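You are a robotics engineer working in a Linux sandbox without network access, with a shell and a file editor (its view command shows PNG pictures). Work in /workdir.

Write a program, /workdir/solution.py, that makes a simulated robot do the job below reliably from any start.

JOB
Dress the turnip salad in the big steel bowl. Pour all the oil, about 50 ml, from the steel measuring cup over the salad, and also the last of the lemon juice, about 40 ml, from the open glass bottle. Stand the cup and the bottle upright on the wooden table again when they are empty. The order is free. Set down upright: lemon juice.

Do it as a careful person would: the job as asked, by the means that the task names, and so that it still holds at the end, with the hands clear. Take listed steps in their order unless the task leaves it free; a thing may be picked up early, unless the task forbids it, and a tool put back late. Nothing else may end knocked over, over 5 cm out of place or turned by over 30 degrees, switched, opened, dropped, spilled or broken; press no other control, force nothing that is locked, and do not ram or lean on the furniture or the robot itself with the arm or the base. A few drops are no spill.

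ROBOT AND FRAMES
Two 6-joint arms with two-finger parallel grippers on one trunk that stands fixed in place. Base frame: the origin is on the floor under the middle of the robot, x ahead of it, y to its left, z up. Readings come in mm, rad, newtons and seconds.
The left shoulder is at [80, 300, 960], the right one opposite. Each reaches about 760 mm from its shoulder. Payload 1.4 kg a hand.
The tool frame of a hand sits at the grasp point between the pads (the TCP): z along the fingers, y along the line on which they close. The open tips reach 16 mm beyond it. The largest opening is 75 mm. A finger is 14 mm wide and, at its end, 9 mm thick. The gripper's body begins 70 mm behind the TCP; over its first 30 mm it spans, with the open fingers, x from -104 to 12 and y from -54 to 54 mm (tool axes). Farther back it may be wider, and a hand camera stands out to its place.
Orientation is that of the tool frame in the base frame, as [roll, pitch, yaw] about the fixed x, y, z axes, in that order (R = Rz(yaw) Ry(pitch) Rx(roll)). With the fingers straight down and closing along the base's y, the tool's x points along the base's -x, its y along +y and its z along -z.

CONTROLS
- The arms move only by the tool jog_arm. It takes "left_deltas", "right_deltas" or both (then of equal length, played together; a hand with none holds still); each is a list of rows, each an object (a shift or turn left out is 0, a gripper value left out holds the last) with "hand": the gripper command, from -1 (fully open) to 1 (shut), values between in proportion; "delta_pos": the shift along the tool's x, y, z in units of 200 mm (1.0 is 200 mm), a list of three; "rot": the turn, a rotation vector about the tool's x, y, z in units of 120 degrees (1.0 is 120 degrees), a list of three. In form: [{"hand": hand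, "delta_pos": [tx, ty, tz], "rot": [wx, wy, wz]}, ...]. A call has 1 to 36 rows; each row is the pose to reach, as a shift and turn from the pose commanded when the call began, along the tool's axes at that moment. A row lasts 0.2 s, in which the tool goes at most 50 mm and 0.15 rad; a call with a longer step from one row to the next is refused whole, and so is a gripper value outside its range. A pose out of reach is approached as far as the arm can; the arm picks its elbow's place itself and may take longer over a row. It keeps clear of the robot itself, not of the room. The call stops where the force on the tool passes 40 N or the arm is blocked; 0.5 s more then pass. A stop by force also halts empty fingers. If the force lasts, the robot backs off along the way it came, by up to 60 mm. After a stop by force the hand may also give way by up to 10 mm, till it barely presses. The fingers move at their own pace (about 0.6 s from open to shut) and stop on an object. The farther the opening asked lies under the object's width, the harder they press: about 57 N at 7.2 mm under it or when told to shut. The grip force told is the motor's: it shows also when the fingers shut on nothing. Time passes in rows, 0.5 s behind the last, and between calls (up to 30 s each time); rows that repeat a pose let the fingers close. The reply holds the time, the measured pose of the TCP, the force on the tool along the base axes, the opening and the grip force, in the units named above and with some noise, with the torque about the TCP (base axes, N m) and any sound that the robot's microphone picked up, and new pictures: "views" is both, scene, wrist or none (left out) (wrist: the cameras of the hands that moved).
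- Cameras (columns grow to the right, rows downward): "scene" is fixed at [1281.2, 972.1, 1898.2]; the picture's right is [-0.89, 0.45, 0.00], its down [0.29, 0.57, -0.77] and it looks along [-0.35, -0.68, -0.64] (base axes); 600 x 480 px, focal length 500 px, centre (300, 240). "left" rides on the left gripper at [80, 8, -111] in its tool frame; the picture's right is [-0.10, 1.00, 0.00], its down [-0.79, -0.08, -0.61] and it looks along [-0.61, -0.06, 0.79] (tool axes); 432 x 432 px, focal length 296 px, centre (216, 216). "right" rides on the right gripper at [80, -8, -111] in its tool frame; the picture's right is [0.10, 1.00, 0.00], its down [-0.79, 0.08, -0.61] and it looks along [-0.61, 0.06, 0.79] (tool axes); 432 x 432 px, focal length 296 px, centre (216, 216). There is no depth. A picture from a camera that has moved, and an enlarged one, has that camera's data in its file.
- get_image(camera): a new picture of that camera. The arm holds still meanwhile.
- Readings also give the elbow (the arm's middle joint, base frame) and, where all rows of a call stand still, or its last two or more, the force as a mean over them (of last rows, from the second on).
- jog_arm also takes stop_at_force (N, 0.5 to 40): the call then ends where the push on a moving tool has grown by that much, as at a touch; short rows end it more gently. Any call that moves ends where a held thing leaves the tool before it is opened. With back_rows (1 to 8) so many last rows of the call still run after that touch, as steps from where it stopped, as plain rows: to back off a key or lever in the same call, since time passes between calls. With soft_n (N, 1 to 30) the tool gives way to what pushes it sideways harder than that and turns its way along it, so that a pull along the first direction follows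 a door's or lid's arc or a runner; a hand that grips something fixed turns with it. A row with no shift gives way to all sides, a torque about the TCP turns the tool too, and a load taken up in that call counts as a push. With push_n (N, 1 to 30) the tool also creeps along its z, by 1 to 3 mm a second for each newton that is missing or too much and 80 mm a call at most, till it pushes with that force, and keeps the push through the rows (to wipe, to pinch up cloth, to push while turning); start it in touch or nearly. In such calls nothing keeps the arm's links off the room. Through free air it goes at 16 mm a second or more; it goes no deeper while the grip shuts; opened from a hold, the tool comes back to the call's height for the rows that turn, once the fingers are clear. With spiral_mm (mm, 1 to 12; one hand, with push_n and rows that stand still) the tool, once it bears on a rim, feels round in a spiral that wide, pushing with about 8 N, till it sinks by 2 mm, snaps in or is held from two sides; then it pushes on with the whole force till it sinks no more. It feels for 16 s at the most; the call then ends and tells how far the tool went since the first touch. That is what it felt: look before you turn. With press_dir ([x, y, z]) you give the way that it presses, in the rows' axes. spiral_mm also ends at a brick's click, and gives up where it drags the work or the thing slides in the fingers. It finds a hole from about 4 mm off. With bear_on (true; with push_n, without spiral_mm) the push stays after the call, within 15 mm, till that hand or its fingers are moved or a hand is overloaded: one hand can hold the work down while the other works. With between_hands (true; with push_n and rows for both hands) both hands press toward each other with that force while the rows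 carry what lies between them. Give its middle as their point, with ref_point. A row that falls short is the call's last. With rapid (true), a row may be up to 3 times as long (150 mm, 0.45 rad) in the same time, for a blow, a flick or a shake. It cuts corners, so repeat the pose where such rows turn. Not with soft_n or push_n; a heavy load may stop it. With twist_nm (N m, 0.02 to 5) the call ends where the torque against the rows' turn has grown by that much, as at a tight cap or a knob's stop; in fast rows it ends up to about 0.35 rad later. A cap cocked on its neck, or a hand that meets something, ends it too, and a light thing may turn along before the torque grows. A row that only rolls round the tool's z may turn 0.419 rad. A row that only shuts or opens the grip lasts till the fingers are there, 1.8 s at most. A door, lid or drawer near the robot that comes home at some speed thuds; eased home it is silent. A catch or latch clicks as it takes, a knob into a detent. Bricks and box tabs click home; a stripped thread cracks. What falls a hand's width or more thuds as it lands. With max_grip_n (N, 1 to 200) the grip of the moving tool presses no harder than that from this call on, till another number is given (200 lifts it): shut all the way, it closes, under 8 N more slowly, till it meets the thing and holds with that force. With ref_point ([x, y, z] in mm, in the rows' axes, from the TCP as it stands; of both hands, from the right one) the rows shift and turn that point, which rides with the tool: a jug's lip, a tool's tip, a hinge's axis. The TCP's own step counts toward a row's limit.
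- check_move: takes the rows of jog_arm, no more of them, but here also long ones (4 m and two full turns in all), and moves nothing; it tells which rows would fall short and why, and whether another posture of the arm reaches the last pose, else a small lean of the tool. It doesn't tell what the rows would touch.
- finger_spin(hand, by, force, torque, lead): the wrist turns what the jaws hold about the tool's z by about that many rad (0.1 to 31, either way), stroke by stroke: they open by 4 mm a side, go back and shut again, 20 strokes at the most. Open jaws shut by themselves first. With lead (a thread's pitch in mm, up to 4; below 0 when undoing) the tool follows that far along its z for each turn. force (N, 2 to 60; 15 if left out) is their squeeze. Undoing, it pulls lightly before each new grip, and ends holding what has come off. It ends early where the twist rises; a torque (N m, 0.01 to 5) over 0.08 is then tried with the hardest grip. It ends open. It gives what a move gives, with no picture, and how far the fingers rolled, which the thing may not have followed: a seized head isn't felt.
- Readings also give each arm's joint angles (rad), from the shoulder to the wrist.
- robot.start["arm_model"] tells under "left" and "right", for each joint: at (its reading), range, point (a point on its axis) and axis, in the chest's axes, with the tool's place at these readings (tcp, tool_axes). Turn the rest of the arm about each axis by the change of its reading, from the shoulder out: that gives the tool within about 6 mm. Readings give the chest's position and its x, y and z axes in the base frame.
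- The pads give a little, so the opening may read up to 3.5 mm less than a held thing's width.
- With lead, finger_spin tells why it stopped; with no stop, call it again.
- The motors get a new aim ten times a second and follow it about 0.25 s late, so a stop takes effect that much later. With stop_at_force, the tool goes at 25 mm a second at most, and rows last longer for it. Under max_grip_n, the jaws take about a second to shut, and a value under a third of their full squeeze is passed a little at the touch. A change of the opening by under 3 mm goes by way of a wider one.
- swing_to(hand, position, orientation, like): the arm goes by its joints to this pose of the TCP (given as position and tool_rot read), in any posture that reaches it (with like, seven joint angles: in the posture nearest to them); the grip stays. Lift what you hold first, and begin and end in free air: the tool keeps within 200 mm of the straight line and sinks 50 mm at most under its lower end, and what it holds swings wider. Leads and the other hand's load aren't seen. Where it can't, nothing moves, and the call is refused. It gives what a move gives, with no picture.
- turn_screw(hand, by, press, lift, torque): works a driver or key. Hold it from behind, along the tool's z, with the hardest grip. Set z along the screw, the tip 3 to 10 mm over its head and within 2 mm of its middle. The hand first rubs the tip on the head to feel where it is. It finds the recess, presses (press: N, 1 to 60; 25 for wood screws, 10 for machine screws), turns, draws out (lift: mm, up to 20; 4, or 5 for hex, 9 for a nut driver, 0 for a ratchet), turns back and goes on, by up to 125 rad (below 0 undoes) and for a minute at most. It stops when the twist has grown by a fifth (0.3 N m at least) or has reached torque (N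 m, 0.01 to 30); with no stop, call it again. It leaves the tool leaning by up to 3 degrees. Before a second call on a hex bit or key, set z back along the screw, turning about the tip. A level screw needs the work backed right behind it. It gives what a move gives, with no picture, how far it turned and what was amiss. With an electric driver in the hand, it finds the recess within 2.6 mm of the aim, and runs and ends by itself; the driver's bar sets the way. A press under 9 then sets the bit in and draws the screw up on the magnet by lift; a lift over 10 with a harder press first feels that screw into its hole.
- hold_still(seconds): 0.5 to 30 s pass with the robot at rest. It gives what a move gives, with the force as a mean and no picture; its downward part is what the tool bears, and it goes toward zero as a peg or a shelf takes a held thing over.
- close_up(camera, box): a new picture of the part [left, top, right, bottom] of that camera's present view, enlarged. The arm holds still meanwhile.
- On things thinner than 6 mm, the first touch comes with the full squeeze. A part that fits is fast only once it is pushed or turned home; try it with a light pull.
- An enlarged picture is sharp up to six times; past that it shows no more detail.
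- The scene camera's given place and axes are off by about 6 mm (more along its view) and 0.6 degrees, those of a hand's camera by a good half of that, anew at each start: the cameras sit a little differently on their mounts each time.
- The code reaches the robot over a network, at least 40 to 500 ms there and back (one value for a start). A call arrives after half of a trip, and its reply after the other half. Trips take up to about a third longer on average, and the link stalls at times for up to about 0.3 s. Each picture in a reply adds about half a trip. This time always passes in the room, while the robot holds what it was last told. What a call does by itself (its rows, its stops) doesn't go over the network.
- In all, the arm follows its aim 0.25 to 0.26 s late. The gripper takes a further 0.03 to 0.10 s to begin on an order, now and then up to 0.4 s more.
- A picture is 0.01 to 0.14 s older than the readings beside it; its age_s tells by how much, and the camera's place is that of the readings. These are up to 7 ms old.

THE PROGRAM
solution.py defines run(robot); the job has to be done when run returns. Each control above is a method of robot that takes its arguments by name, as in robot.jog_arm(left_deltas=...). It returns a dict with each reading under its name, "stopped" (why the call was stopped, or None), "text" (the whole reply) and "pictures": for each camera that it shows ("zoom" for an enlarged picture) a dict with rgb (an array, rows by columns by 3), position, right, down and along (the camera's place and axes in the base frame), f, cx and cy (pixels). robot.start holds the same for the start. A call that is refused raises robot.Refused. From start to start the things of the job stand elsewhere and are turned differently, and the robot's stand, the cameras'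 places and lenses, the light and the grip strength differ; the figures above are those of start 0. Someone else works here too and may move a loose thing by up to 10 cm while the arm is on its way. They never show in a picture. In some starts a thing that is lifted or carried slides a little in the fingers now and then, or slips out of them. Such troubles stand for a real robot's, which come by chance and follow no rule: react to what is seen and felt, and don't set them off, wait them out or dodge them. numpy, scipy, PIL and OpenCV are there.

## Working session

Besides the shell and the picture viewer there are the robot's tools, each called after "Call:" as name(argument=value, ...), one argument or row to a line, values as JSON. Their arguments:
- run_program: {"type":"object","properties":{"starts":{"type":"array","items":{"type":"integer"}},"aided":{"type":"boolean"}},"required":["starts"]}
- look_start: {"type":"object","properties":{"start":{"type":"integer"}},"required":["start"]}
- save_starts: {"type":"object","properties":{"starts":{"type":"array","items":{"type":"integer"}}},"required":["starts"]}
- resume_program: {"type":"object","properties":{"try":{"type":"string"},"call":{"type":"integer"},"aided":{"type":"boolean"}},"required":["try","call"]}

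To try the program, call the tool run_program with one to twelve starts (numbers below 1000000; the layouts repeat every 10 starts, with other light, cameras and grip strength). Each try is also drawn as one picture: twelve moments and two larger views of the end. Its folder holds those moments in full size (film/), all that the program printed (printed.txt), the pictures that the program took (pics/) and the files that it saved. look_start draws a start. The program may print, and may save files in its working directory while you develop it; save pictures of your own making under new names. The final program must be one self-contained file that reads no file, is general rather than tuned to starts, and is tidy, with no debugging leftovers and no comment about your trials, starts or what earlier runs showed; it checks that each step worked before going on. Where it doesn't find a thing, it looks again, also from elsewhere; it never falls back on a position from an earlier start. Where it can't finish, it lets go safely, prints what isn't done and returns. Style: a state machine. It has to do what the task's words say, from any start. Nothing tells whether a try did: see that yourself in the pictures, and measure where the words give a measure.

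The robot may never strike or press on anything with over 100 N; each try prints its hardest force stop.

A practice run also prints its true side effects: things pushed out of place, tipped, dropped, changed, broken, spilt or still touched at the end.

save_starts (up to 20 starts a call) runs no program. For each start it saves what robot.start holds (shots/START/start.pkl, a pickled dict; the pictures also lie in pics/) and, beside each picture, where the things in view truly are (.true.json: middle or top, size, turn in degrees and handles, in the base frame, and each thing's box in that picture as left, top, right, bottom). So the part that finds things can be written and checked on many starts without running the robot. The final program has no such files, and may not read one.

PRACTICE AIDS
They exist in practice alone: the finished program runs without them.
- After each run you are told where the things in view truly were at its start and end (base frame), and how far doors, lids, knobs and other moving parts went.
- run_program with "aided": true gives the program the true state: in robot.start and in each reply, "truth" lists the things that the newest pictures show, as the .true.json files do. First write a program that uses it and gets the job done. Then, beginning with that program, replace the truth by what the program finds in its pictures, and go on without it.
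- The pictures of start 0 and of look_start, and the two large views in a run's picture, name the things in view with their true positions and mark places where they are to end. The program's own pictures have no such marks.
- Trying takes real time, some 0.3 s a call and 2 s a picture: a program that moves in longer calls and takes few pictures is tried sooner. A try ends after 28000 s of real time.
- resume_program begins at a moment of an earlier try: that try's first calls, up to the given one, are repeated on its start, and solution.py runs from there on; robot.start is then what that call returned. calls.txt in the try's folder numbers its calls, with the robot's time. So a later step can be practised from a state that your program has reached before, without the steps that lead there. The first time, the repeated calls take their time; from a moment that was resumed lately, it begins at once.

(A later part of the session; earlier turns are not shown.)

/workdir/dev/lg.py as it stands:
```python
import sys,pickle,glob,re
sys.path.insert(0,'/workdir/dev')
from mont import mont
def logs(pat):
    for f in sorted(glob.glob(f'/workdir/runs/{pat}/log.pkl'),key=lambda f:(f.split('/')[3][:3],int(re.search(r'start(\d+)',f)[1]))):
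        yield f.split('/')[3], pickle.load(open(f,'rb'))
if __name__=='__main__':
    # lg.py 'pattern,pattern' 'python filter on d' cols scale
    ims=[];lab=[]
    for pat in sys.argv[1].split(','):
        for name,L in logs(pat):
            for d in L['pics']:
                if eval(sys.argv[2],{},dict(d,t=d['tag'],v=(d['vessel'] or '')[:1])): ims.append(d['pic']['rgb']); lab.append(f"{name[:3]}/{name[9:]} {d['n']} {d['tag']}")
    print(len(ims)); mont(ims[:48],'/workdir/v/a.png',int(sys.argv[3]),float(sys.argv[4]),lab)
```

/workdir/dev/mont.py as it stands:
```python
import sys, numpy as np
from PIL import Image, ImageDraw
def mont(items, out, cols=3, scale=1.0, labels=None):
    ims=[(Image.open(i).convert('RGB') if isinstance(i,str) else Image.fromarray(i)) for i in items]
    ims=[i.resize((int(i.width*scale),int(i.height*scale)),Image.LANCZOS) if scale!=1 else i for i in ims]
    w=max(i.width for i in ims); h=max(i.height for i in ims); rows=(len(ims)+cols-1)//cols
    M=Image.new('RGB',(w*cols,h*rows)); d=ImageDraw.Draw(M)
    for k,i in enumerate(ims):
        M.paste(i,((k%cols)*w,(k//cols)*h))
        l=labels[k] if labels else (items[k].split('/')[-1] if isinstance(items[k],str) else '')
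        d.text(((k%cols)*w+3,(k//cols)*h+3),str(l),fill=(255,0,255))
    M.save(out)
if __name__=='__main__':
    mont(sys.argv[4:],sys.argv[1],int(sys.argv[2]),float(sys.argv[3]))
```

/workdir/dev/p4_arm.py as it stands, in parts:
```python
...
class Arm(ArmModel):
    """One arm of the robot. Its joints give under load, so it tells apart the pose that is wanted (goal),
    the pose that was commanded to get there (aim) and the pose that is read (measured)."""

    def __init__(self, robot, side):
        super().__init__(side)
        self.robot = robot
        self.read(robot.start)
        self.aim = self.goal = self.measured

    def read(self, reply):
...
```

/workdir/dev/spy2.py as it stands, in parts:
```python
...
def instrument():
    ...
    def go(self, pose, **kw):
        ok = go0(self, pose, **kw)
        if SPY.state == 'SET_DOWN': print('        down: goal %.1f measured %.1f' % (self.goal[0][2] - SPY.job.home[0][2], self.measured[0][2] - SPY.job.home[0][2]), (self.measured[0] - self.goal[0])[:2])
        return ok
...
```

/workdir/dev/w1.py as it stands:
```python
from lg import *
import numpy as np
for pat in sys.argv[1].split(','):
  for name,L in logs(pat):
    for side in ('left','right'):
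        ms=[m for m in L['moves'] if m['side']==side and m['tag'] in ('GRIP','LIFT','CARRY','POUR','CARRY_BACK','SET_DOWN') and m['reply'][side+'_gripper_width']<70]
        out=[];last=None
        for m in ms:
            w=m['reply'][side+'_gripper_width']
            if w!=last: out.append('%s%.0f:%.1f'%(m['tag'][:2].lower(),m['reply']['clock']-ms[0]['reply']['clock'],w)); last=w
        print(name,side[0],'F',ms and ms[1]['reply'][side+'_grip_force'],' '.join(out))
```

```bash
cd /workdir/dev; python w1.py '011*'; for s in 6 2 0; do echo "=== $s"; sed -n '/APPROACH/,/PARK/p' ../runs/011_start$s/log.txt | grep -v "find salad\|^\[" | sed -E 's/sag \[[^]]*\]//; s/down: goal/d/; s/measured//' | cut -c6-170 | awk '/^ *d /{printf "%s/%s ", $2, $3; next} {print}'; done; python lg.py '011*' "t.startswith(('dbg','held','ALIGN')) and t not in ('dbg lift','dbg carry_back')" 6 0.44
```

```text
011_start0 l F 56.9 gr0:6.4 ca15:6.3 po38:6.1
011_start0 r F [] 
011_start2 l F 59.2 gr0:7.3 li2:7.2 ca14:7.1 po20:6.8 po28:6.7 po47:5.9 ca51:4.9
011_start2 r F [] 
011_start6 l F 55.1 gr0:7.4 li2:7.0 ca14:6.1 po40:6.0 po50:5.6 po52:5.3 ca60:4.6
011_start6 r F [] 
=== 6
 [24] track 0.91 off [ -1.5 -11.4  12.7] lean [-2.  -3.5] miss 2.8
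 [27] track 0.91 off [-0.8 -0.5  1.5] lean [-2.5 -3.4] miss 2.0
 [33] grip     miss [ 0.6  1.1 -0.8]  w 7.4 tilt goal 4 read 4 true 1 true-read [ -1.1  -2.5 -15.4] lip-bowl [-98.1 395.4 -79.2] gap 174
 [36] lift     miss [ -4.7  -0.1 -16.7]  w 7.0 tilt goal 4 read 3 true 4 true-read [ -2.   -1.4 -15.8] lip-bowl [-77.  412.3 -54.3] gap 169
 [48] carry    miss [ 1.8  2.4 -1.4]  w 6.1 tilt goal 22 read 21 true 20 true-read [  6.4   4.7 -22.9] lip-bowl [-66.7  68.2  85. ] gap 37
 [51] flow     miss [-1.1 -3.  -0.2]  w 6.1 tilt goal 52 read 51 true 49 true-read [  9.5   0.1 -28.6] lip-bowl [ 1.2  8.1 59.5] gap 30
 [54] flow     miss [0.  1.1 3.9]  w 6.1 tilt goal 83 read 83 true 79 true-read [ 16.   -3.1 -29.4] lip-bowl [13.3  5.  38.8] gap 34
 [57] flow     miss [-2.4  0.5  5.4]  w 6.0 tilt goal 116 read 117 true 111 true-read [ 20.7  -8.2 -25. ] lip-bowl [13.8 -1.7 66.4] gap 67
 [67] carry_back miss [1.  1.7 1.2]  w 4.6 tilt goal 4 read 4 true 13 true-read [  2.6  -4.1 -13.2] lip-bowl [-90.1 399.5 -35.1] gap 164
30.0/33.2 25.0/27.9 20.0/22.7 15.0/18.0 10.0/13.6 5.0/11.3 0.0/11.2 -5.0/11.4  [77] set_down miss [-0.2 -0.1  0.7]  w 4.6 tilt goal 7 read 7 true 16 true-read [  3.4  -1.7 -13.9] lip-bowl [-91.1 389.5 -66.4] gap 170
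 TRUE MOVE measuring cup [  2.  -2. -17.] tilt 0
 [82] find measuring cup left [530.1 361.3 900.3] score 0.91 lean 2.4 err [ 2.5 15.  10.3] yaw 3
 liquid -5.7427213e-05
=== 2
 [22] track 0.87 off [ 3.4 -3.5  5.6] lean [ 1.3 -2.3] miss 1.1
 [25] track 0.86 off [-0.1  0.2  1.4] lean [ 1.3 -2.2] miss 1.9
 [29] grip     miss [-0.7 -0.3 -1.9]  w 7.3 tilt goal 3 read 3 true 0 true-read [-1.9  1.4 -4. ] lip-bowl [-166.   303.2  -74.8] gap 127
 [32] lift     miss [ -5.9  -0.5 -16.4]  w 7.2 tilt goal 3 read 1 true 3 true-read [-2.   0.6 -4.5] lip-bowl [-119.4  286.4  -50. ] gap 122
 [44] carry    miss [-1.3  1.4 -2.9]  w 7.1 tilt goal 22 read 21 true 20 true-read [  1.    2.6 -11. ] lip-bowl [-83.3  54.8  84.6] gap 37
 [47] flow     miss [ 0.5 -0.5 -5. ]  w 6.8 tilt goal 48 read 47 true 48 true-read [  2.3  -0.  -12.4] lip-bowl [-16.8   7.5  64.9] gap 31
 [50] flow     miss [1.2 0.5 3.2]  w 6.7 tilt goal 81 read 81 true 81 true-read [  4.7  -1.  -12.4] lip-bowl [-2.5 -1.3 45.9] gap 39
 [53] flow     miss [-4.4  0.8 10.2]  w 6.7 tilt goal 116 read 118 true 117 true-read [ 7.5 -0.7 -9.4] lip-bowl [-0.9  1.2 77. ] gap 77
 [63] carry_back miss [1.2 0.5 2.5]  w 4.9 tilt goal 3 read 3 true 10 true-read [-0.8 -3.4 -2.4] lip-bowl [-163.   299.2  -28.8] gap 110
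30.0/31.0 25.0/28.3 20.0/22.6 15.0/17.9 10.0/13.1 5.0/7.7 0.0/5.8 -5.0/5.7 -10.0/5.1  [74] set_down miss [ 0.2 -0.5  0.4]  w 4.9 tilt goal 6 read 6 true 12 true-read [-0.  -3.2 -1.6] lip-bowl [-158.8  305.3  -65.6] gap 115
 TRUE MOVE measuring cup [ -1.   3. -11.] tilt 0
 [79] find measuring cup left [506.1 295.9 892.5] score 0.91 lean 2.1 err [-0.2 -1.1  2.5] yaw 1
 liquid -0.0009231679
=== 0
 [24] track 0.80 off [1.6 1.2 9.7] lean [ 2.3 -2.3] miss 0.8
 [27] track 0.80 off [-0.2  1.   1.3] lean [ 2.3 -2.5] miss 2.3
 [31] grip     miss [ 0.4 -0.   1.4]  w 6.4 tilt goal 3 read 4 true 1 true-read [  0.3   9.7 -12.3] lip-bowl [-10.1 303.8 -76.5] gap 170
 [34] lift     miss [ -5.9   1.8 -18.2]  w 6.4 tilt goal 3 read 3 true 2 true-read [ -0.7   9.8 -13.5] lip-bowl [ 11.8 290.9 -56.7] gap 165
 [46] carry    miss [-1.7  0.6 -3.6]  w 6.3 tilt goal 23 read 22 true 21 true-read [  7.    8.8 -18.4] lip-bowl [-56.1  54.8  79.8] gap 32
 [49] flow     miss [-1.7 -0.9 -0.3]  w 6.3 tilt goal 50 read 50 true 50 true-read [  6.3   3.8 -22.7] lip-bowl [ 3.2 -1.7 60.6] gap 29
 [52] flow     miss [-0.6  0.5  2.7]  w 6.1 tilt goal 81 read 82 true 82 true-read [  7.5  -0.5 -24.5] lip-bowl [ 13.1 -10.6  36.3] gap 31
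 [55] flow     miss [-3.7  2.9 13.9]  w 6.1 tilt goal 117 read 118 true 118 true-read [ 10.1  -5.9 -19.4] lip-bowl [  8.2 -14.   79.3] gap 80
 [65] carry_back miss [ 0.9  2.9 -2.3]  w 6.1 tilt goal 3 read 3 true 1 true-read [  0.1   8.2 -12.2] lip-bowl [ -5.3 300.  -39.9] gap 163
30.0/29.9 25.0/27.2 20.0/20.8 15.0/15.5 10.0/10.4 5.0/6.1 0.0/2.3 -5.0/2.3 -10.0/2.4  [76] set_down miss [0.3 0.7 0.3]  w 6.1 tilt goal 5 read 5 true 3 true-read [  1.    8.1 -11.4] lip-bowl [ -8.1 308.3 -74.9] gap 171
 [81] find measuring cup left [603.1 239.5 897.7] score 0.92 lean 3.5 err [-2.9 -6.5  7.7] yaw 1
 liquid 0.003131384
27
```

View /workdir/v/a.png

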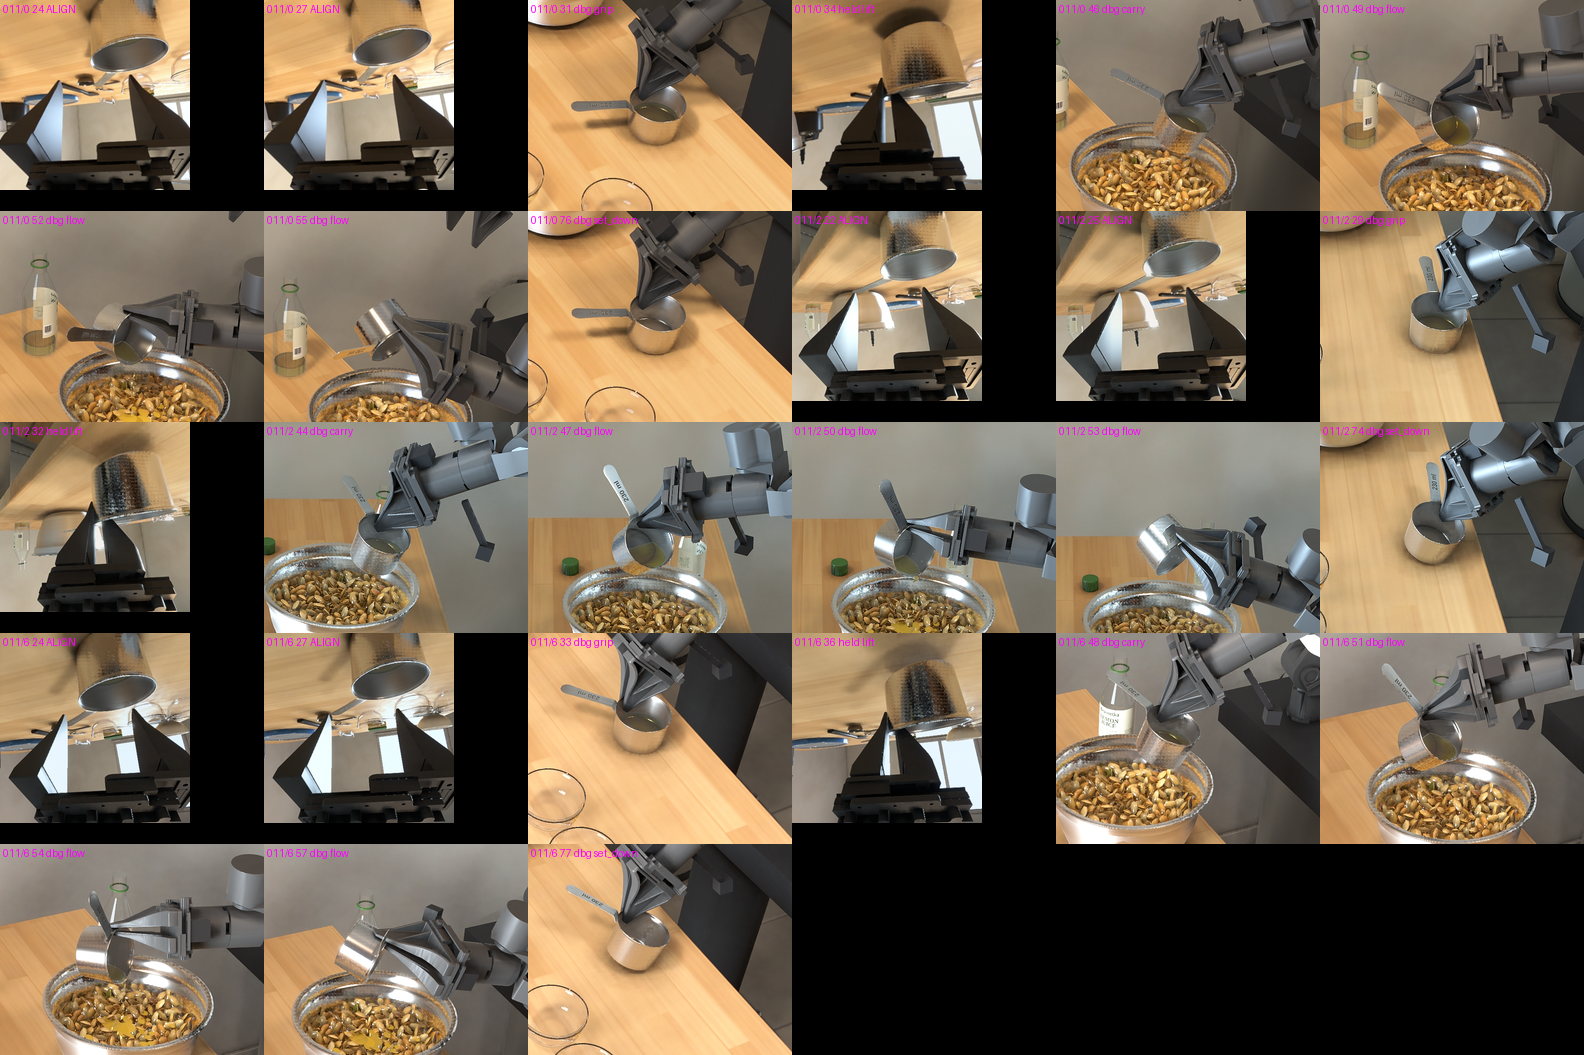

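```bash
cd /workdir/dev; wc -l p*.py; cat build.sh; cat p1_model.py
```

```text
  316 p1_model.py
  280 p2_plan.py
  154 p3_vision.py
  201 p3b_find.py
  104 p4_arm.py
  317 p5_job.py
 1372 total
#!/bin/sh
# build.sh [dev [CUP|BOTTLE]]
cd /workdir/dev
cat p1_model.py p2_plan.py p3_vision.py p3b_find.py p4_arm.py p5_job.py > ../solution.py
[ "$1" = dev ] && cat spy2.py >> ../solution.py
[ -n "$2" ] && echo "ONLY = $2" >> ../solution.py
python -m py_compile ../solution.py && rm -rf ../__pycache__ && wc -l ../solution.py
"""Dress the salad: pour the oil from the measuring cup and the lemon juice from the bottle.

Lengths are in mm and angles in rad, in the robot's base frame. A pose is a pair (position, rotation).
"""
from dataclasses import dataclass
from enum import Enum, auto
from functools import cached_property

import cv2
import numpy as np
from scipy import ndimage, sparse
from scipy.sparse.csgraph import dijkstra
from scipy.spatial.transform import Rotation

rad = np.radians
UP = np.array([0.0, 0.0, 1.0])


# ---------------------------------------------------------------- geometry

def turn(axis, angle):
    """Rotation matrices about the axis 'x', 'y' or 'z', for one angle or an array of them."""
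    angle = np.asarray(angle, float)
    i = 'xyz'.index(axis)
    j, k = (i + 1) % 3, (i + 2) % 3
    R = np.zeros(angle.shape + (3, 3))
    R[..., i, i] = 1
    R[..., j, j] = R[..., k, k] = np.cos(angle)
    R[..., k, j] = np.sin(angle)
    R[..., j, k] = -np.sin(angle)
    return R


def rotate(R, v):
    return (R @ np.asarray(v, float)[..., None])[..., 0]


def place(pose, points):
    """Points (n, 3) of a frame, as seen from outside it; the pose may be an array of poses."""
    return pose[0][..., None, :] + points @ np.swapaxes(pose[1], -1, -2)


def compose(a, b):
    return a[0] + rotate(a[1], b[0]), a[1] @ b[1]


def invert(pose):
    back = np.swapaxes(pose[1], -1, -2)
    return -rotate(back, pose[0]), back


def shifted(pose, by):
    return pose[0] + by, pose[1]


def unit(v):
    return v / np.maximum(np.linalg.norm(v, axis=-1, keepdims=True), 1e-9)


def circle(radius, z, n):
    a = np.arange(n) * 2 * np.pi / n
    return np.c_[radius * np.cos(a), radius * np.sin(a), np.full(n, float(z))]


def grid(*axes):
    return [a.ravel() for a in np.meshgrid(*axes, indexing='ij')]


def tilt_of(R):
    return np.arccos(np.clip(R[..., 2, 2], -1, 1))


def angle_between(Ra, Rb):
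    return np.arccos(np.clip(((Ra * Rb).sum((-1, -2)) - 1) / 2, -1, 1))


def line(a, b, step=12.0, step_angle=0.06):
    """The poses on the straight way from a (left out) to b."""
    spin = Rotation.from_matrix(a[1].T @ b[1]).as_rotvec()
    n = int(np.ceil(max(np.linalg.norm(b[0] - a[0]) / step, np.linalg.norm(spin) / step_angle, 1)))
    f = np.arange(1, n + 1)[:, None] / n
    return a[0] + f * (b[0] - a[0]), a[1] @ Rotation.from_rotvec(f * spin).as_matrix()


def join(*paths):
    return np.concatenate([p[0] for p in paths]), np.concatenate([p[1] for p in paths])


def through(*poses):
    return join(*[line(a, b) for a, b in zip(poses, poses[1:])])


def pick(path, index):
    return path[0][index], path[1][index]


def backward(path):
    return pick(path, slice(None, None, -1))


def lean_of(R):
    """The least rotation that takes the vertical to the frame's z."""
    return Rotation.from_rotvec(tilt_of(R) * unit(np.cross(UP, R[:, 2]))).as_matrix()


def ramp(value, low, high):
    return np.clip((value - low) / (high - low), 0, 1)


def best_apart(points, score, apart, count):
    """The indices of the points with the best scores, leaving out those close to a better one."""
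    best, score = [], score.astype(float)
    while len(best) < count and np.isfinite(score.max()):
        best.append(np.argmax(score))
        score[np.linalg.norm(points - points[best[-1]], axis=1) < apart] = -np.inf
    return best


# ---------------------------------------------------------------- the arms

UPPER_ARM, FOREARM, WRIST_LINK, FOREARM_BEND = 264.0, 252.3, 74.0, 0.240
SHOULDER_OFFSET = 20.0
WRIST_TO_TCP = np.array([44.0, 0.0, 166.3])
JOINT_LOW = np.array([-2.58, -1.536, 0.035, -1.536, -1.536, -2.059])
JOINT_HIGH = np.array([2.58, 2.059, 3.054, 1.536, 1.536, 2.059])
OPEN_WIDTH = 75.0


class ArmModel:
    """Kinematics and bulk of one arm. Joints: swing, shoulder, elbow, wrist pitch, wrist yaw, roll."""

    def __init__(self, side):
        self.side = side
        self.sign = 1.0 if side == 'left' else -1.0
        self.base = np.array([60.0, 300.0 * self.sign, 960.0])
        along = unit(np.array([-0.61, -0.06 * self.sign, 0.79]))
        right = unit(np.cross([-0.79, -0.08 * self.sign, -0.61], along))
        self.camera = np.array([80.0, 8.0 * self.sign, -111.0]), np.c_[right, np.cross(along, right), along]

    def joints(self, pose):
        """The joint angles at the poses, and how far they stay inside their limits (below 0: out of reach)."""
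        wrist = pose[0] - pose[1] @ WRIST_TO_TCP - self.base
        swing = np.arctan2(wrist[..., 1], wrist[..., 0])
        M = turn('z', -swing) @ pose[1]
        pitch = (np.arctan2(M[..., 0, 2], M[..., 2, 2]) + np.pi / 2) % (2 * np.pi) - np.pi / 2
        yaw = -np.arcsin(np.clip(M[..., 1, 2], -1, 1))
        roll = np.arctan2(M[..., 1, 0], M[..., 1, 1])
        out = np.hypot(wrist[..., 0], wrist[..., 1]) - SHOULDER_OFFSET - WRIST_LINK * np.sin(pitch)
        up = wrist[..., 2] - WRIST_LINK * np.cos(pitch)
        span = np.hypot(out, up)
        bend = np.arccos(np.clip((span ** 2 - UPPER_ARM ** 2 - FOREARM ** 2) / (2 * UPPER_ARM * FOREARM), -1, 1))
        shoulder = np.arctan2(out, up) - np.arctan2(FOREARM * np.sin(bend), UPPER_ARM + FOREARM * np.cos(bend))
        elbow = bend + FOREARM_BEND
        q = np.stack([swing, shoulder, elbow, pitch - shoulder - elbow, yaw, roll], -1)
        room = np.minimum(q - JOINT_LOW, JOINT_HIGH - q).min(-1)
        return q, np.minimum(room, (UPPER_ARM + FOREARM - span) / 150)

    def links(self, q):
        """The elbow, the forearm's end, the wrist's middle and the axes of the wrist link."""
        swing = turn('z', q[..., 0])
        shoulder = self.base + SHOULDER_OFFSET * swing[..., 0]
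        elbow = shoulder + UPPER_ARM * (swing @ turn('y', q[..., 1]))[..., 2]
        end = elbow + FOREARM * (swing @ turn('y', q[..., 1] + q[..., 2] - FOREARM_BEND))[..., 2]
        axes = swing @ turn('y', q[..., 1] + q[..., 2] + q[..., 3])
        return elbow, end, end + WRIST_LINK * axes[..., 2], axes

    def pose(self, q):
        _, _, wrist, axes = self.links(q)
        R = axes @ turn('x', q[..., 4]) @ turn('z', q[..., 5])
        return wrist + R @ WRIST_TO_TCP, R

    def hand_balls(self, opening):
        """Balls (x, y, z, radius) in the tool frame that fill the hand; the first six are the fingers' ends."""
        finger = [(0, 4, 10, 7), (-2, 6, -8, 9), (-6, 9, -28, 12), (-30, 8, -36, 10),
                  (-8, 17, -55, 15), (-45, 17, -55, 15), (-82, 12, -58, 12)]
        balls = [(x, s * (opening / 2 + y), z, r) for x, y, z, r in finger for s in (1, -1)]
        balls += [(x, y, -85, 16) for x in (-89, -46, -3) for y in (-39, 0, 39)]
        balls += [(-44, 0, -120, 33), (-44, 0, -160, 35), (20, 0, -115, 9), (50, 0, -113, 9),
                  (82, 8 * self.sign, -113, 20)]
        return np.array(balls, float)

    def balls(self, pose, opening):
        """Centres and radii of balls that fill the hand, the wrist and the forearm at the poses."""
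        hand = self.hand_balls(opening)
        elbow, end, wrist, axes = self.links(self.joints(pose)[0])
        arm = np.stack([wrist - 55 * axes[..., 0], end, (2 * end + elbow) / 3, (end + 2 * elbow) / 3], -2)
        return np.concatenate([place(pose, hand[:, :3]), arm], -2), np.r_[hand[:, 3], 45, 45, 35, 35]

    def in_view(self, local):
        """Whether points, given in the hand camera's frame, lie in its picture and clear of the open fingers."""
        depth = np.maximum(local[..., 2], 1.0)
        u, v = self.sign * local[..., 0] / depth, local[..., 1] / depth
        above = v < -0.14 - 0.05 * u + 0.85 * np.maximum(np.abs(u) - 0.33, 0)
        between = (np.abs(u - 0.015 - 0.06 * v) < 0.215 + 0.03 * v) & (v < 0.33)
        return (np.abs(u) < 0.72) & (v > -0.72) & (above | between) & (local[..., 2] > 20)

    def swing_path(self, a, b):
        """The way from pose a (left out) to pose b with all joints turning evenly."""
        qa, qb = self.joints(a)[0], self.joints(b)[0]
        n = int(np.ceil(np.abs(qb - qa).max() / 0.03)) + 1
        return self.pose(qa + np.arange(1, n + 1)[:, None] / n * (qb - qa))

    def aimed(self, position, pitch, yaw=0.0):
        """A pose with level jaws whose fingers point down (pitch 0) or are raised toward the heading yaw."""
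        return np.asarray(position, float), turn('z', yaw) @ turn('y', np.pi - pitch)

    def rest(self):
        return self.aimed([290.0, 330.0 * self.sign, 1150.0], rad(45))


# ---------------------------------------------------------------- the things

HANDLE_END, HANDLE_HALF_WIDTH, HANDLE_HEIGHT = 126.0, 9.5, 50.0
CUP_TAPER = rad(3)
BOTTLE_SHOULDER = ((25, 35, 50, 57), (175, 152, 132, 115))      # its widths, and the heights where it has them
CLUTTER_HEIGHT = 50.0
USUAL_TABLE_HEIGHT = 890.0


@dataclass(frozen=True, eq=False)
class Thing:
    """A thing's frame has the origin under its middle, z up and x along its handle."""
    name: str
    radius: float
    height: float


@dataclass(frozen=True, eq=False)
class Vessel(Thing):
    contents: str
    mouth_radius: float
    grip_point: np.ndarray
    held_width: tuple       # the least and the greatest opening of the gripper while it is held well
    balls: np.ndarray       # (x, y, z, radius) of balls that fill it
    safe_tilt: float        # nothing runs out up to this tilt, with a wide margin
    flow_tilt: float        # from here on it may run
    empty_tilt: float
    drain_seconds: float
    throw: float            # how far beyond the lip the stream lands


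def with_radius(points, radius):
    return np.c_[points, np.full(len(points), float(radius))]


BOWL = Thing('salad bowl', 122.0, 126.0)
CUP = Vessel('measuring cup', 39.0, 52.0, contents='oil', mouth_radius=38.0,
             grip_point=np.array([0, 0, 50.0]), held_width=(1.0, 10.0),
             balls=np.r_[with_radius(circle(33, 46, 10), 7), with_radius(circle(30, 6, 10), 8),
                         [(85, 0, HANDLE_HEIGHT, 9), (117, 0, HANDLE_HEIGHT, 9)]],
             safe_tilt=rad(20), flow_tilt=rad(33), empty_tilt=rad(116), drain_seconds=6.0, throw=5.0)
BOTTLE = Vessel('bottle', 30.0, 188.0, contents='lemon juice', mouth_radius=11.0,
                grip_point=np.array([0, 0, 82.0]), held_width=(55.0, 62.0),
                balls=np.r_[with_radius(circle(21, 8, 6), 10),
                            [(0, 0, z, r) for z, r in ((35, 31), (65, 31), (95, 31), (120, 29), (150, 20), (176, 16))]],
                safe_tilt=rad(45), flow_tilt=rad(75), empty_tilt=rad(134), drain_seconds=4.0, throw=22.0)


def cylinder_distance(points, radius, height):
    side = np.linalg.norm(points[..., :2], axis=-1) - radius
    top = points[..., 2] - height
    return np.hypot(np.maximum(side, 0), np.maximum(top, 0)) + np.minimum(np.maximum(side, top), 0)


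def handle_distance(points, radii):
    nearest = np.clip(points, [CUP.radius, -HANDLE_HALF_WIDTH, HANDLE_HEIGHT], [HANDLE_END, HANDLE_HALF_WIDTH, HANDLE_HEIGHT])
    return np.linalg.norm(points - nearest, axis=-1) - radii


def gaps_to(thing, pose, centres, radii):
    """The gaps between balls and a standing thing."""
    local = (centres - pose[0]) @ pose[1]
    if thing is BOWL:
        width = np.interp(local[..., 2] + radii, [0, 50, 100], [88, 108, BOWL.radius])
        return cylinder_distance(local, width, BOWL.height) - radii
    if thing is BOTTLE:
        return np.minimum(cylinder_distance(local, BOTTLE.radius, 130), cylinder_distance(local, 17, BOTTLE.height)) - radii
    return np.minimum(cylinder_distance(local, CUP.radius, CUP.height) - radii, handle_distance(local, radii))


@dataclass
class Table:
    """The table's height, and the poses of the things known to stand on it."""
    height: float
    standing: dict

    @property
    def bowl(self):
        return self.standing[BOWL][0]

    @property
    def unknown_height(self):
        """How tall the things may be whose places are not known."""
        return max([CLUTTER_HEIGHT] + [thing.height for thing in (BOWL, CUP, BOTTLE) if thing not in self.standing])

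    def spot(self, position):
        return np.r_[position[:2], self.height]

    def put(self, thing, pose):
        self.standing[thing] = self.spot(pose[0]), pose[1]

    def set_height(self, height):
        self.height = height
        for thing, pose in self.standing.items():
            self.put(thing, pose)

    def clearance(self, centres, radii, skip=None):
        """The least gap between the balls and a standing thing."""
        gap = np.full(centres.shape[:-2], 1000.0)
        for thing, pose in self.standing.items():
            if thing is not skip:
                gap = np.minimum(gap, gaps_to(thing, pose, centres, radii).min(-1))
        return gap

    def headroom(self, centres, radii):
        return (centres[..., 2] - radii - self.height).min(-1)
```

```bash
cd /workdir/dev; cat p2_plan.py
```

```text
# ---------------------------------------------------------------- planning

JOINT_ROOM = 0.07
RIM_GAP = 42.0
LIFT = 40.0


@dataclass
class Grasp:
    """The tool's pose in the standing vessel's frame, and the vessel's pose in the tool frame once it is held."""
    tool: tuple
    hold: tuple
    approach: np.ndarray    # shifts from the grasp to the places from which the hand looks on its way in


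@dataclass
class Pour:
    carry: tuple            # from the lifted vessel to above the bowl
    tip: tuple              # from there to the full tilt
    cost: float

    def tipping(self, hold, low, high):
        """The part of the tipping during which the vessel's tilt lies between two angles."""
        tilt = np.maximum.accumulate(tilt_of(self.tip[1] @ hold[1]))
        return pick(self.tip, slice(np.searchsorted(tilt, low), max(np.searchsorted(tilt, high), 1)))


def loaded_balls(arm, path, vessel, hold):
    centres, radii = arm.balls(path, vessel.held_width[1])
    load = place(compose(path, hold), vessel.balls[:, :3])
    return np.concatenate([centres, load], -2), np.r_[radii, vessel.balls[:, 3]]


def cup_grasps():
    """Pinches of the wall, well above the oil, with the fingers leaning along it. The handle is too thin to pinch safely."""
    around, flip, lean = grid(rad(np.arange(40, 321, 8)), [0, np.pi], rad([30, 37.5, 45, 52.5]))
    wall = turn('z', around - np.pi / 2)
    R = wall @ turn('x', -CUP_TAPER) @ turn('z', flip) @ turn('y', np.pi - lean)
    position = rotate(wall, [0, CUP.radius - 3, CUP.height - 12]) + 2 * R[..., 2] * [1, 1, 0]
    tool = position, R
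    return tool, invert(tool), np.tile(50 * UP, (len(lean), 1, 1)), np.abs(lean - rad(42)) / rad(10)


def bottle_grasps():
    """Grasps round the body from all sides, with the fingers sloping down a little."""
    heading, pitch = grid(rad(np.arange(-180, 180, 6)), rad([60, 65, 70]))
    R = turn('z', heading) @ turn('y', np.pi - pitch)
    ahead = turn('z', heading)[..., 0]
    tool = (BOTTLE.grip_point + 0 * ahead, R)
    approach = np.stack([up * UP - back * ahead for back, up in ((115, 32), (80, 10), (50, 0))], 1)
    return tool, invert(tool), approach, np.abs(pitch - rad(65)) / rad(10)


def rate_grasps(arm, table, vessel, tool, approach):
    """A cost for each grasp's tight spots; infinite where it is out of reach or would touch something."""
    stand = table.standing[vessel]
    at = compose(stand, tool)
    near = approach[:, -1]
    room, gap, own_gap, low = np.inf, np.inf, np.inf, np.inf
    for offset in (0 * near, near / 2, LIFT * UP + 0 * near, *np.swapaxes(approach, 0, 1)):
        pose = shifted(at, offset)
        centres, radii = arm.balls(pose, OPEN_WIDTH)
        room = np.minimum(room, arm.joints(pose)[1])
        gap = np.minimum(gap, table.clearance(centres, radii, skip=vessel))
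        own_gap = np.minimum(own_gap, gaps_to(vessel, stand, centres, radii)[..., 14:].min(-1))
        if vessel is CUP:
            own_gap = np.minimum(own_gap, handle_distance((centres - stand[0]) @ stand[1], radii).min(-1))
        beyond = centres[..., 6:, 0] + radii[6:] > stand[0][0] + 60
        floor = table.height + np.where(beyond, CLUTTER_HEIGHT - 5, 20)
        low = np.minimum(low, (centres[..., 6:, 2] - radii[6:] - floor).min(-1))
    cost = (np.maximum(0.3 - room, 0) * 8 + np.maximum(40 - gap, 0) / 6 + np.maximum(20 - own_gap, 0) / 8
            + np.maximum(10 - low, 0) / 10 + np.abs(arm.joints(at)[0][..., 4]) * (3 if vessel is BOTTLE else 0.5))
    return np.where((room > JOINT_ROOM) & (gap > 8) & (own_gap > 6) & (low > 0), cost, np.inf)


def plan_grasp(arm, table, vessel):
    """The grasp that is best for taking the vessel and for emptying it, or None."""
    tool, hold, approach, cost = cup_grasps() if vessel is CUP else bottle_grasps()
    cost = cost + rate_grasps(arm, table, vessel, tool, approach)
    options = []
    for _ in range(12):
        i = np.argmin(cost)
        if not np.isfinite(cost[i]) or len(options) == 4:
            break
        grasp = Grasp(pick(tool, i), pick(hold, i), approach[i])
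        lifted = shifted(compose(table.standing[vessel], grasp.tool), LIFT * UP)
        pour = plan_pour(arm, table, vessel, grasp.hold, lifted)
        if pour:
            options.append((cost[i] + pour.cost / 5, grasp))
        cost[angle_between(hold[1], hold[1][i]) < rad(25 if pour else 10)] = np.inf
    return min(options, key=lambda option: option[0])[1] if options else None


def wrist_rotation(wrist):
    return turn('y', wrist[..., 0]) @ turn('x', wrist[..., 1]) @ turn('z', wrist[..., 2])


def neighbours(shape):
    """All pairs of neighbouring nodes of a grid, as two arrays of flat indices."""
    nodes = np.stack(grid(*[np.arange(n) for n in shape]), -1)
    beside = nodes[:, None] + np.stack(grid(*[[-1, 0, 1]] * len(shape)), -1)
    inside = ((beside >= 0) & (beside < shape)).all(-1)
    return np.nonzero(inside)[0], np.ravel_multi_index(beside[inside].T, shape)


def smoothed(corners, n):
    """So many points along the line through the corners, rounded off, with its ends kept."""
    share = np.linspace(0, len(corners) - 1, n)
    points = np.stack([np.interp(share, np.arange(len(corners)), c) for c in corners.T], -1)
    padded = np.pad(points, ((15, 15), (0, 0)), 'reflect', reflect_type='odd')
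    return ndimage.gaussian_filter1d(padded, 3.5, axis=0)[15:-15]


def pouring_poses(arm, table, vessel, hold, wrist, nearer):
    """Tool poses with the given wrist angles (pitch, yaw, roll) that put the vessel's lip over the bowl,
    nearer to the arm than its middle by so much, and as low as the bowl's rim and the table allow. Returns the poses and the lip's places."""
    M = wrist_rotation(wrist)
    axis = (M @ hold[1])[..., 2]
    downhill = axis * axis[..., 2:] - UP
    downhill = downhill / np.maximum(np.linalg.norm(downhill, axis=-1, keepdims=True), 0.6)
    reach = M @ hold[0] + vessel.height * axis + vessel.mouth_radius * downhill
    # Until the flow may start, the lip can stay back toward the shoulder, which saves reach.
    early = vessel.flow_tilt - np.arccos(np.clip(axis[..., 2:], -1, 1))
    to = table.bowl[:2] - arm.base[:2]
    ahead = turn('z', np.arctan2(to[1], to[0]))
    back = np.maximum(np.interp(early, rad([-25, 0, 8, 25]), [0, 55, 75, 130]), nearer)
    to = to - back * unit(to) - vessel.throw * rotate(ahead, axis)[..., :2]
    aside = (M @ WRIST_TO_TCP + reach)[..., 1]
    swing = turn('z', np.arctan2(to[..., 1], to[..., 0]) - np.arcsin(np.clip(aside / np.linalg.norm(to, axis=-1), -1, 1)))
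    rim = table.height + BOWL.height + RIM_GAP
    lip = np.concatenate([arm.base[:2] + to, np.full_like(early, rim)], -1)
    pose = lip - rotate(swing, reach), swing @ M
    centres, radii = loaded_balls(arm, pose, vessel, hold)
    outside = np.linalg.norm(centres[..., :2] - table.bowl[:2], axis=-1) - BOWL.radius - radii
    floor = np.maximum(rim - 1.5 * np.maximum(outside - 25, 0), table.height + CLUTTER_HEIGHT + 20)
    rise = np.maximum((floor + radii - centres[..., 2]).max(-1), 0)[..., None] * UP
    return shifted(pose, rise), lip + rise


def rate_pouring(arm, table, vessel, hold, pose, lip):
    """A cost for each pouring pose; infinite where it is out of reach, touches something or wets the hand."""
    room = arm.joints(pose)[1]
    gap = table.clearance(*loaded_balls(arm, pose, vessel, hold), skip=vessel)
    R = pose[1] @ hold[1]
    flowing = tilt_of(R) > vessel.flow_tilt
    centres, radii = arm.balls(pose, vessel.held_width[1])
    offset = centres - lip[..., None, :]
    offset[..., 2] = np.maximum(offset[..., 2], 0)
    dry = np.where(flowing, (np.linalg.norm(offset, axis=-1) - radii).min(-1), np.inf)
    over_handle = flowing & (vessel is CUP) & (-R[..., 2, 0] > 0.5 * np.hypot(R[..., 2, 0], R[..., 2, 1]))
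    drop = np.where(flowing, lip[..., 2] - table.height - BOWL.height, 0)
    cost = drop / 25 + np.maximum(0.25 - room, 0) * 10 + np.maximum(50 - dry, 0) / 8
    return np.where((room > JOINT_ROOM) & (gap > 15) & (dry > 25) & ~over_handle, cost, np.inf)


def plan_carry(arm, table, vessel, hold, start, end):
    """A clear way for the held vessel between a place just above the table and a place above the bowl."""
    first, last = compose(start, hold), compose(end, hold)
    inward = unit((arm.base - first[0]) * [1, 1, 0])
    away = unit((first[0] - table.bowl) * [1, 1, 0])
    rise = max(last[0][2] - first[0][2], 0)
    spin = Rotation.from_matrix(first[1].T @ last[1]).as_rotvec()
    best, best_cost = None, np.inf
    for turned, pull, push, extra in zip(*grid([0, 0.5, 1], [0, 60, 120], [0, 50], [0, 20])):
        via = (first[0] + (rise + extra) * UP + pull * inward + push * away,
               first[1] @ Rotation.from_rotvec(turned * spin).as_matrix())
        steps = [shifted(first, 0.4 * rise * UP)] if turned == 0 else []
        path = compose(through(first, *steps, via, last), invert(hold))
        centres, radii = loaded_balls(arm, path, vessel, hold)
        room, gap = arm.joints(path)[1].min(), table.clearance(centres, radii, skip=vessel).min()
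        start_gap = table.clearance(*loaded_balls(arm, start, vessel, hold), skip=vessel)
        if room > JOINT_ROOM - 0.03 and gap > min(15, start_gap - 3) and table.headroom(centres, radii).min() > 15:
            cost = len(path[0]) / 20 + max(0.2 - room, 0) * 15 + max(30 - gap, 0) / 5 + turned + (pull + push) / 60
            if cost < best_cost:
                best, best_cost = path, cost
    return best


def plan_pour(arm, table, vessel, hold, start):
    """How to bring the held vessel from the tool pose start over the bowl and tip it empty, or None.
    The tipping is the cheapest way through a grid of wrist angles along which the tilt keeps growing."""
    axes = rad(np.arange(30, 181, 7.5)), rad(np.arange(-80, 81, 8)), rad(np.linspace(-112, 112, 23))
    wrist = np.stack(grid(*axes), -1)
    tilt = tilt_of(wrist_rotation(wrist) @ hold[1])
    cost, nearer = np.full(len(wrist), np.inf), np.zeros(len(wrist))
    for distance, penalty in ((10, 0.0), (32, 1.5), (52, 4.0)):
        todo = np.flatnonzero((tilt < vessel.empty_tilt + rad(10)) & (cost > 3 + penalty))
        pose, lip = pouring_poses(arm, table, vessel, hold, wrist[todo], distance)
        ok = arm.joints(pose)[1] > JOINT_ROOM
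        rated = rate_pouring(arm, table, vessel, hold, pick(pose, ok), lip[ok]) + penalty
        better = rated < cost[todo[ok]]
        cost[todo[ok][better]], nearer[todo[ok][better]] = rated[better], distance
    ends = np.flatnonzero(np.isfinite(cost) & (tilt > vessel.empty_tilt))
    starts = np.flatnonzero(np.isfinite(cost) & (tilt < vessel.safe_tilt))
    if not len(ends) or not len(starts):
        return None
    a, b = neighbours([len(axis) for axis in axes])
    a, b = pick((a, b), np.isfinite(cost[a] + cost[b]) & (tilt[b] > tilt[a] + rad(1)))
    weight = np.linalg.norm(wrist[b] - wrist[a], axis=1) * (cost[a] + cost[b] + 2)
    graph = sparse.csr_matrix((weight, (b, a)), (len(wrist), len(wrist)))
    to_go, onward, _ = dijkstra(graph, indices=ends, min_only=True, return_predecessors=True)
    first = pouring_poses(arm, table, vessel, hold, wrist[starts], nearer[starts, None])[0]
    total = to_go[starts] + 2 * cost[starts] + 2 * angle_between(first[1], start[1]) + 12 * tilt[starts]
    for i in best_apart(wrist[starts], -total, rad(18), 6):
        nodes = [starts[i]]
        while onward[nodes[-1]] >= 0:
            nodes.append(onward[nodes[-1]])
        way = smoothed(np.c_[wrist[nodes], ndimage.maximum_filter1d(nearer[nodes], 3)], 60)
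        tip = pouring_poses(arm, table, vessel, hold, way[:, :3], way[:, 3:])[0]
        tip[0][:, 2] = ndimage.uniform_filter1d(ndimage.maximum_filter1d(tip[0][:, 2], 5), 5, mode='nearest')
        if arm.joints(tip)[1].min() < JOINT_ROOM / 2:
            continue
        if table.clearance(*loaded_balls(arm, tip, vessel, hold), skip=vessel).min() < 12:
            continue
        carry = plan_carry(arm, table, vessel, hold, start, pick(tip, 0))
        if carry is not None:
            return Pour(carry, tip, total[i])
    return None


def plan_travel(arm, table, start, end):
    """A way for the open hand that keeps as clear of the table and of each thing as its ends allow, or None."""
    def gaps(path):
        centres, radii = arm.balls(path, OPEN_WIDTH)
        things = [gaps_to(thing, pose, centres, radii).min() for thing, pose in table.standing.items()]
        return np.array(things + [table.headroom(centres, radii).min() - table.unknown_height])

    raised = [np.array([0, -lean, -fold, lean + fold, 0, 0]) for lean, fold in ((0.25, 0), (0.3, 0.25), (0.6, 0))]
    qa, qb = arm.joints(start)[0], arm.joints(end)[0]
    vias = [[]] + [[q + lift] for lift in raised for q in (qb, qa, (qa + qb) / 2)] + [[qa + lift, qb + lift] for lift in raised]
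    paths = []
    for via in vias:
        poses = [start] + [arm.pose(np.clip(q, JOINT_LOW + 0.12, JOINT_HIGH - 0.12)) for q in via] + [end]
        paths.append(join(*[arm.swing_path(a, b) for a, b in zip(poses, poses[1:])]))
    for wanted in (80, 50, 25):
        need = np.minimum(np.minimum(gaps(start), gaps(end)) - 3, wanted)
        for path in paths:
            if (gaps(path) > need).all():
                return path
    return None


def plan_overview(arm, table, points, aside=0.0):
    """A pose well clear of everything from which the hand's camera shows the points, or None.
    It looks from the side of the shoulder, turned by aside."""
    middle = points.mean(0)
    distance, slope, veer, nod = grid(np.arange(200, 481, 35), rad(np.arange(15, 71, 5)), rad(np.arange(-45, 46, 15)),
                                      rad([14, 19, 24]))
    heading = turn('z', np.arctan2(*(middle - arm.base)[1::-1]) + aside + veer)
    eye = middle - distance[:, None] * (heading @ turn('y', slope))[..., 0]
    R = heading @ turn('y', np.pi / 2 + slope + nod)
    poses = eye - R @ arm.camera[0], R
    local = place(invert(compose(poses, arm.camera)), points)
    centres, radii = arm.balls(poses, OPEN_WIDTH)
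    room = arm.joints(poses)[1]
    # The hand's true aim is off by some degrees, so the points should stay in view with the camera nodding.
    seen = np.mean([arm.in_view(local @ turn('x', error)).mean(-1) for error in rad([-6, 0, 6])], axis=0)
    gap = table.clearance(centres, radii)
    cost = 16 * (1 - seen) + distance / 100 + np.maximum(0.2 - room, 0) * 8 + np.abs(veer) - 3 * slope + ramp(gap, 130, 70) * 2
    usable = (room > JOINT_ROOM) & (gap > 70) & (table.headroom(centres, radii) > table.unknown_height + 50) & (seen > 0.4)
    return pick(poses, np.argmin(np.where(usable, cost, np.inf))) if usable.any() else None


def plan_return(arm, table, vessel, hold, home, start):
    """The tool's pose for standing the vessel on a free place at or beside its old one, and the way to just
    above there; or None."""
    aside = np.array([0, np.sign(home[0][1] - table.bowl[1]), 0])
    for distance in (0, 25, 50, 75, 100):
        spot = shifted(home, distance * aside)
        if table.clearance(*arm.balls(spot, OPEN_WIDTH), skip=vessel) < 2:
            continue
        if table.clearance(*loaded_balls(arm, spot, vessel, hold), skip=vessel) < 5:
            continue
        above = shifted(spot, LIFT * UP)
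        path = plan_carry(arm, table, vessel, hold, above, start)
        if path is not None:
            return spot, join(backward(path), line(pick(path, 0), above))
    return None
```

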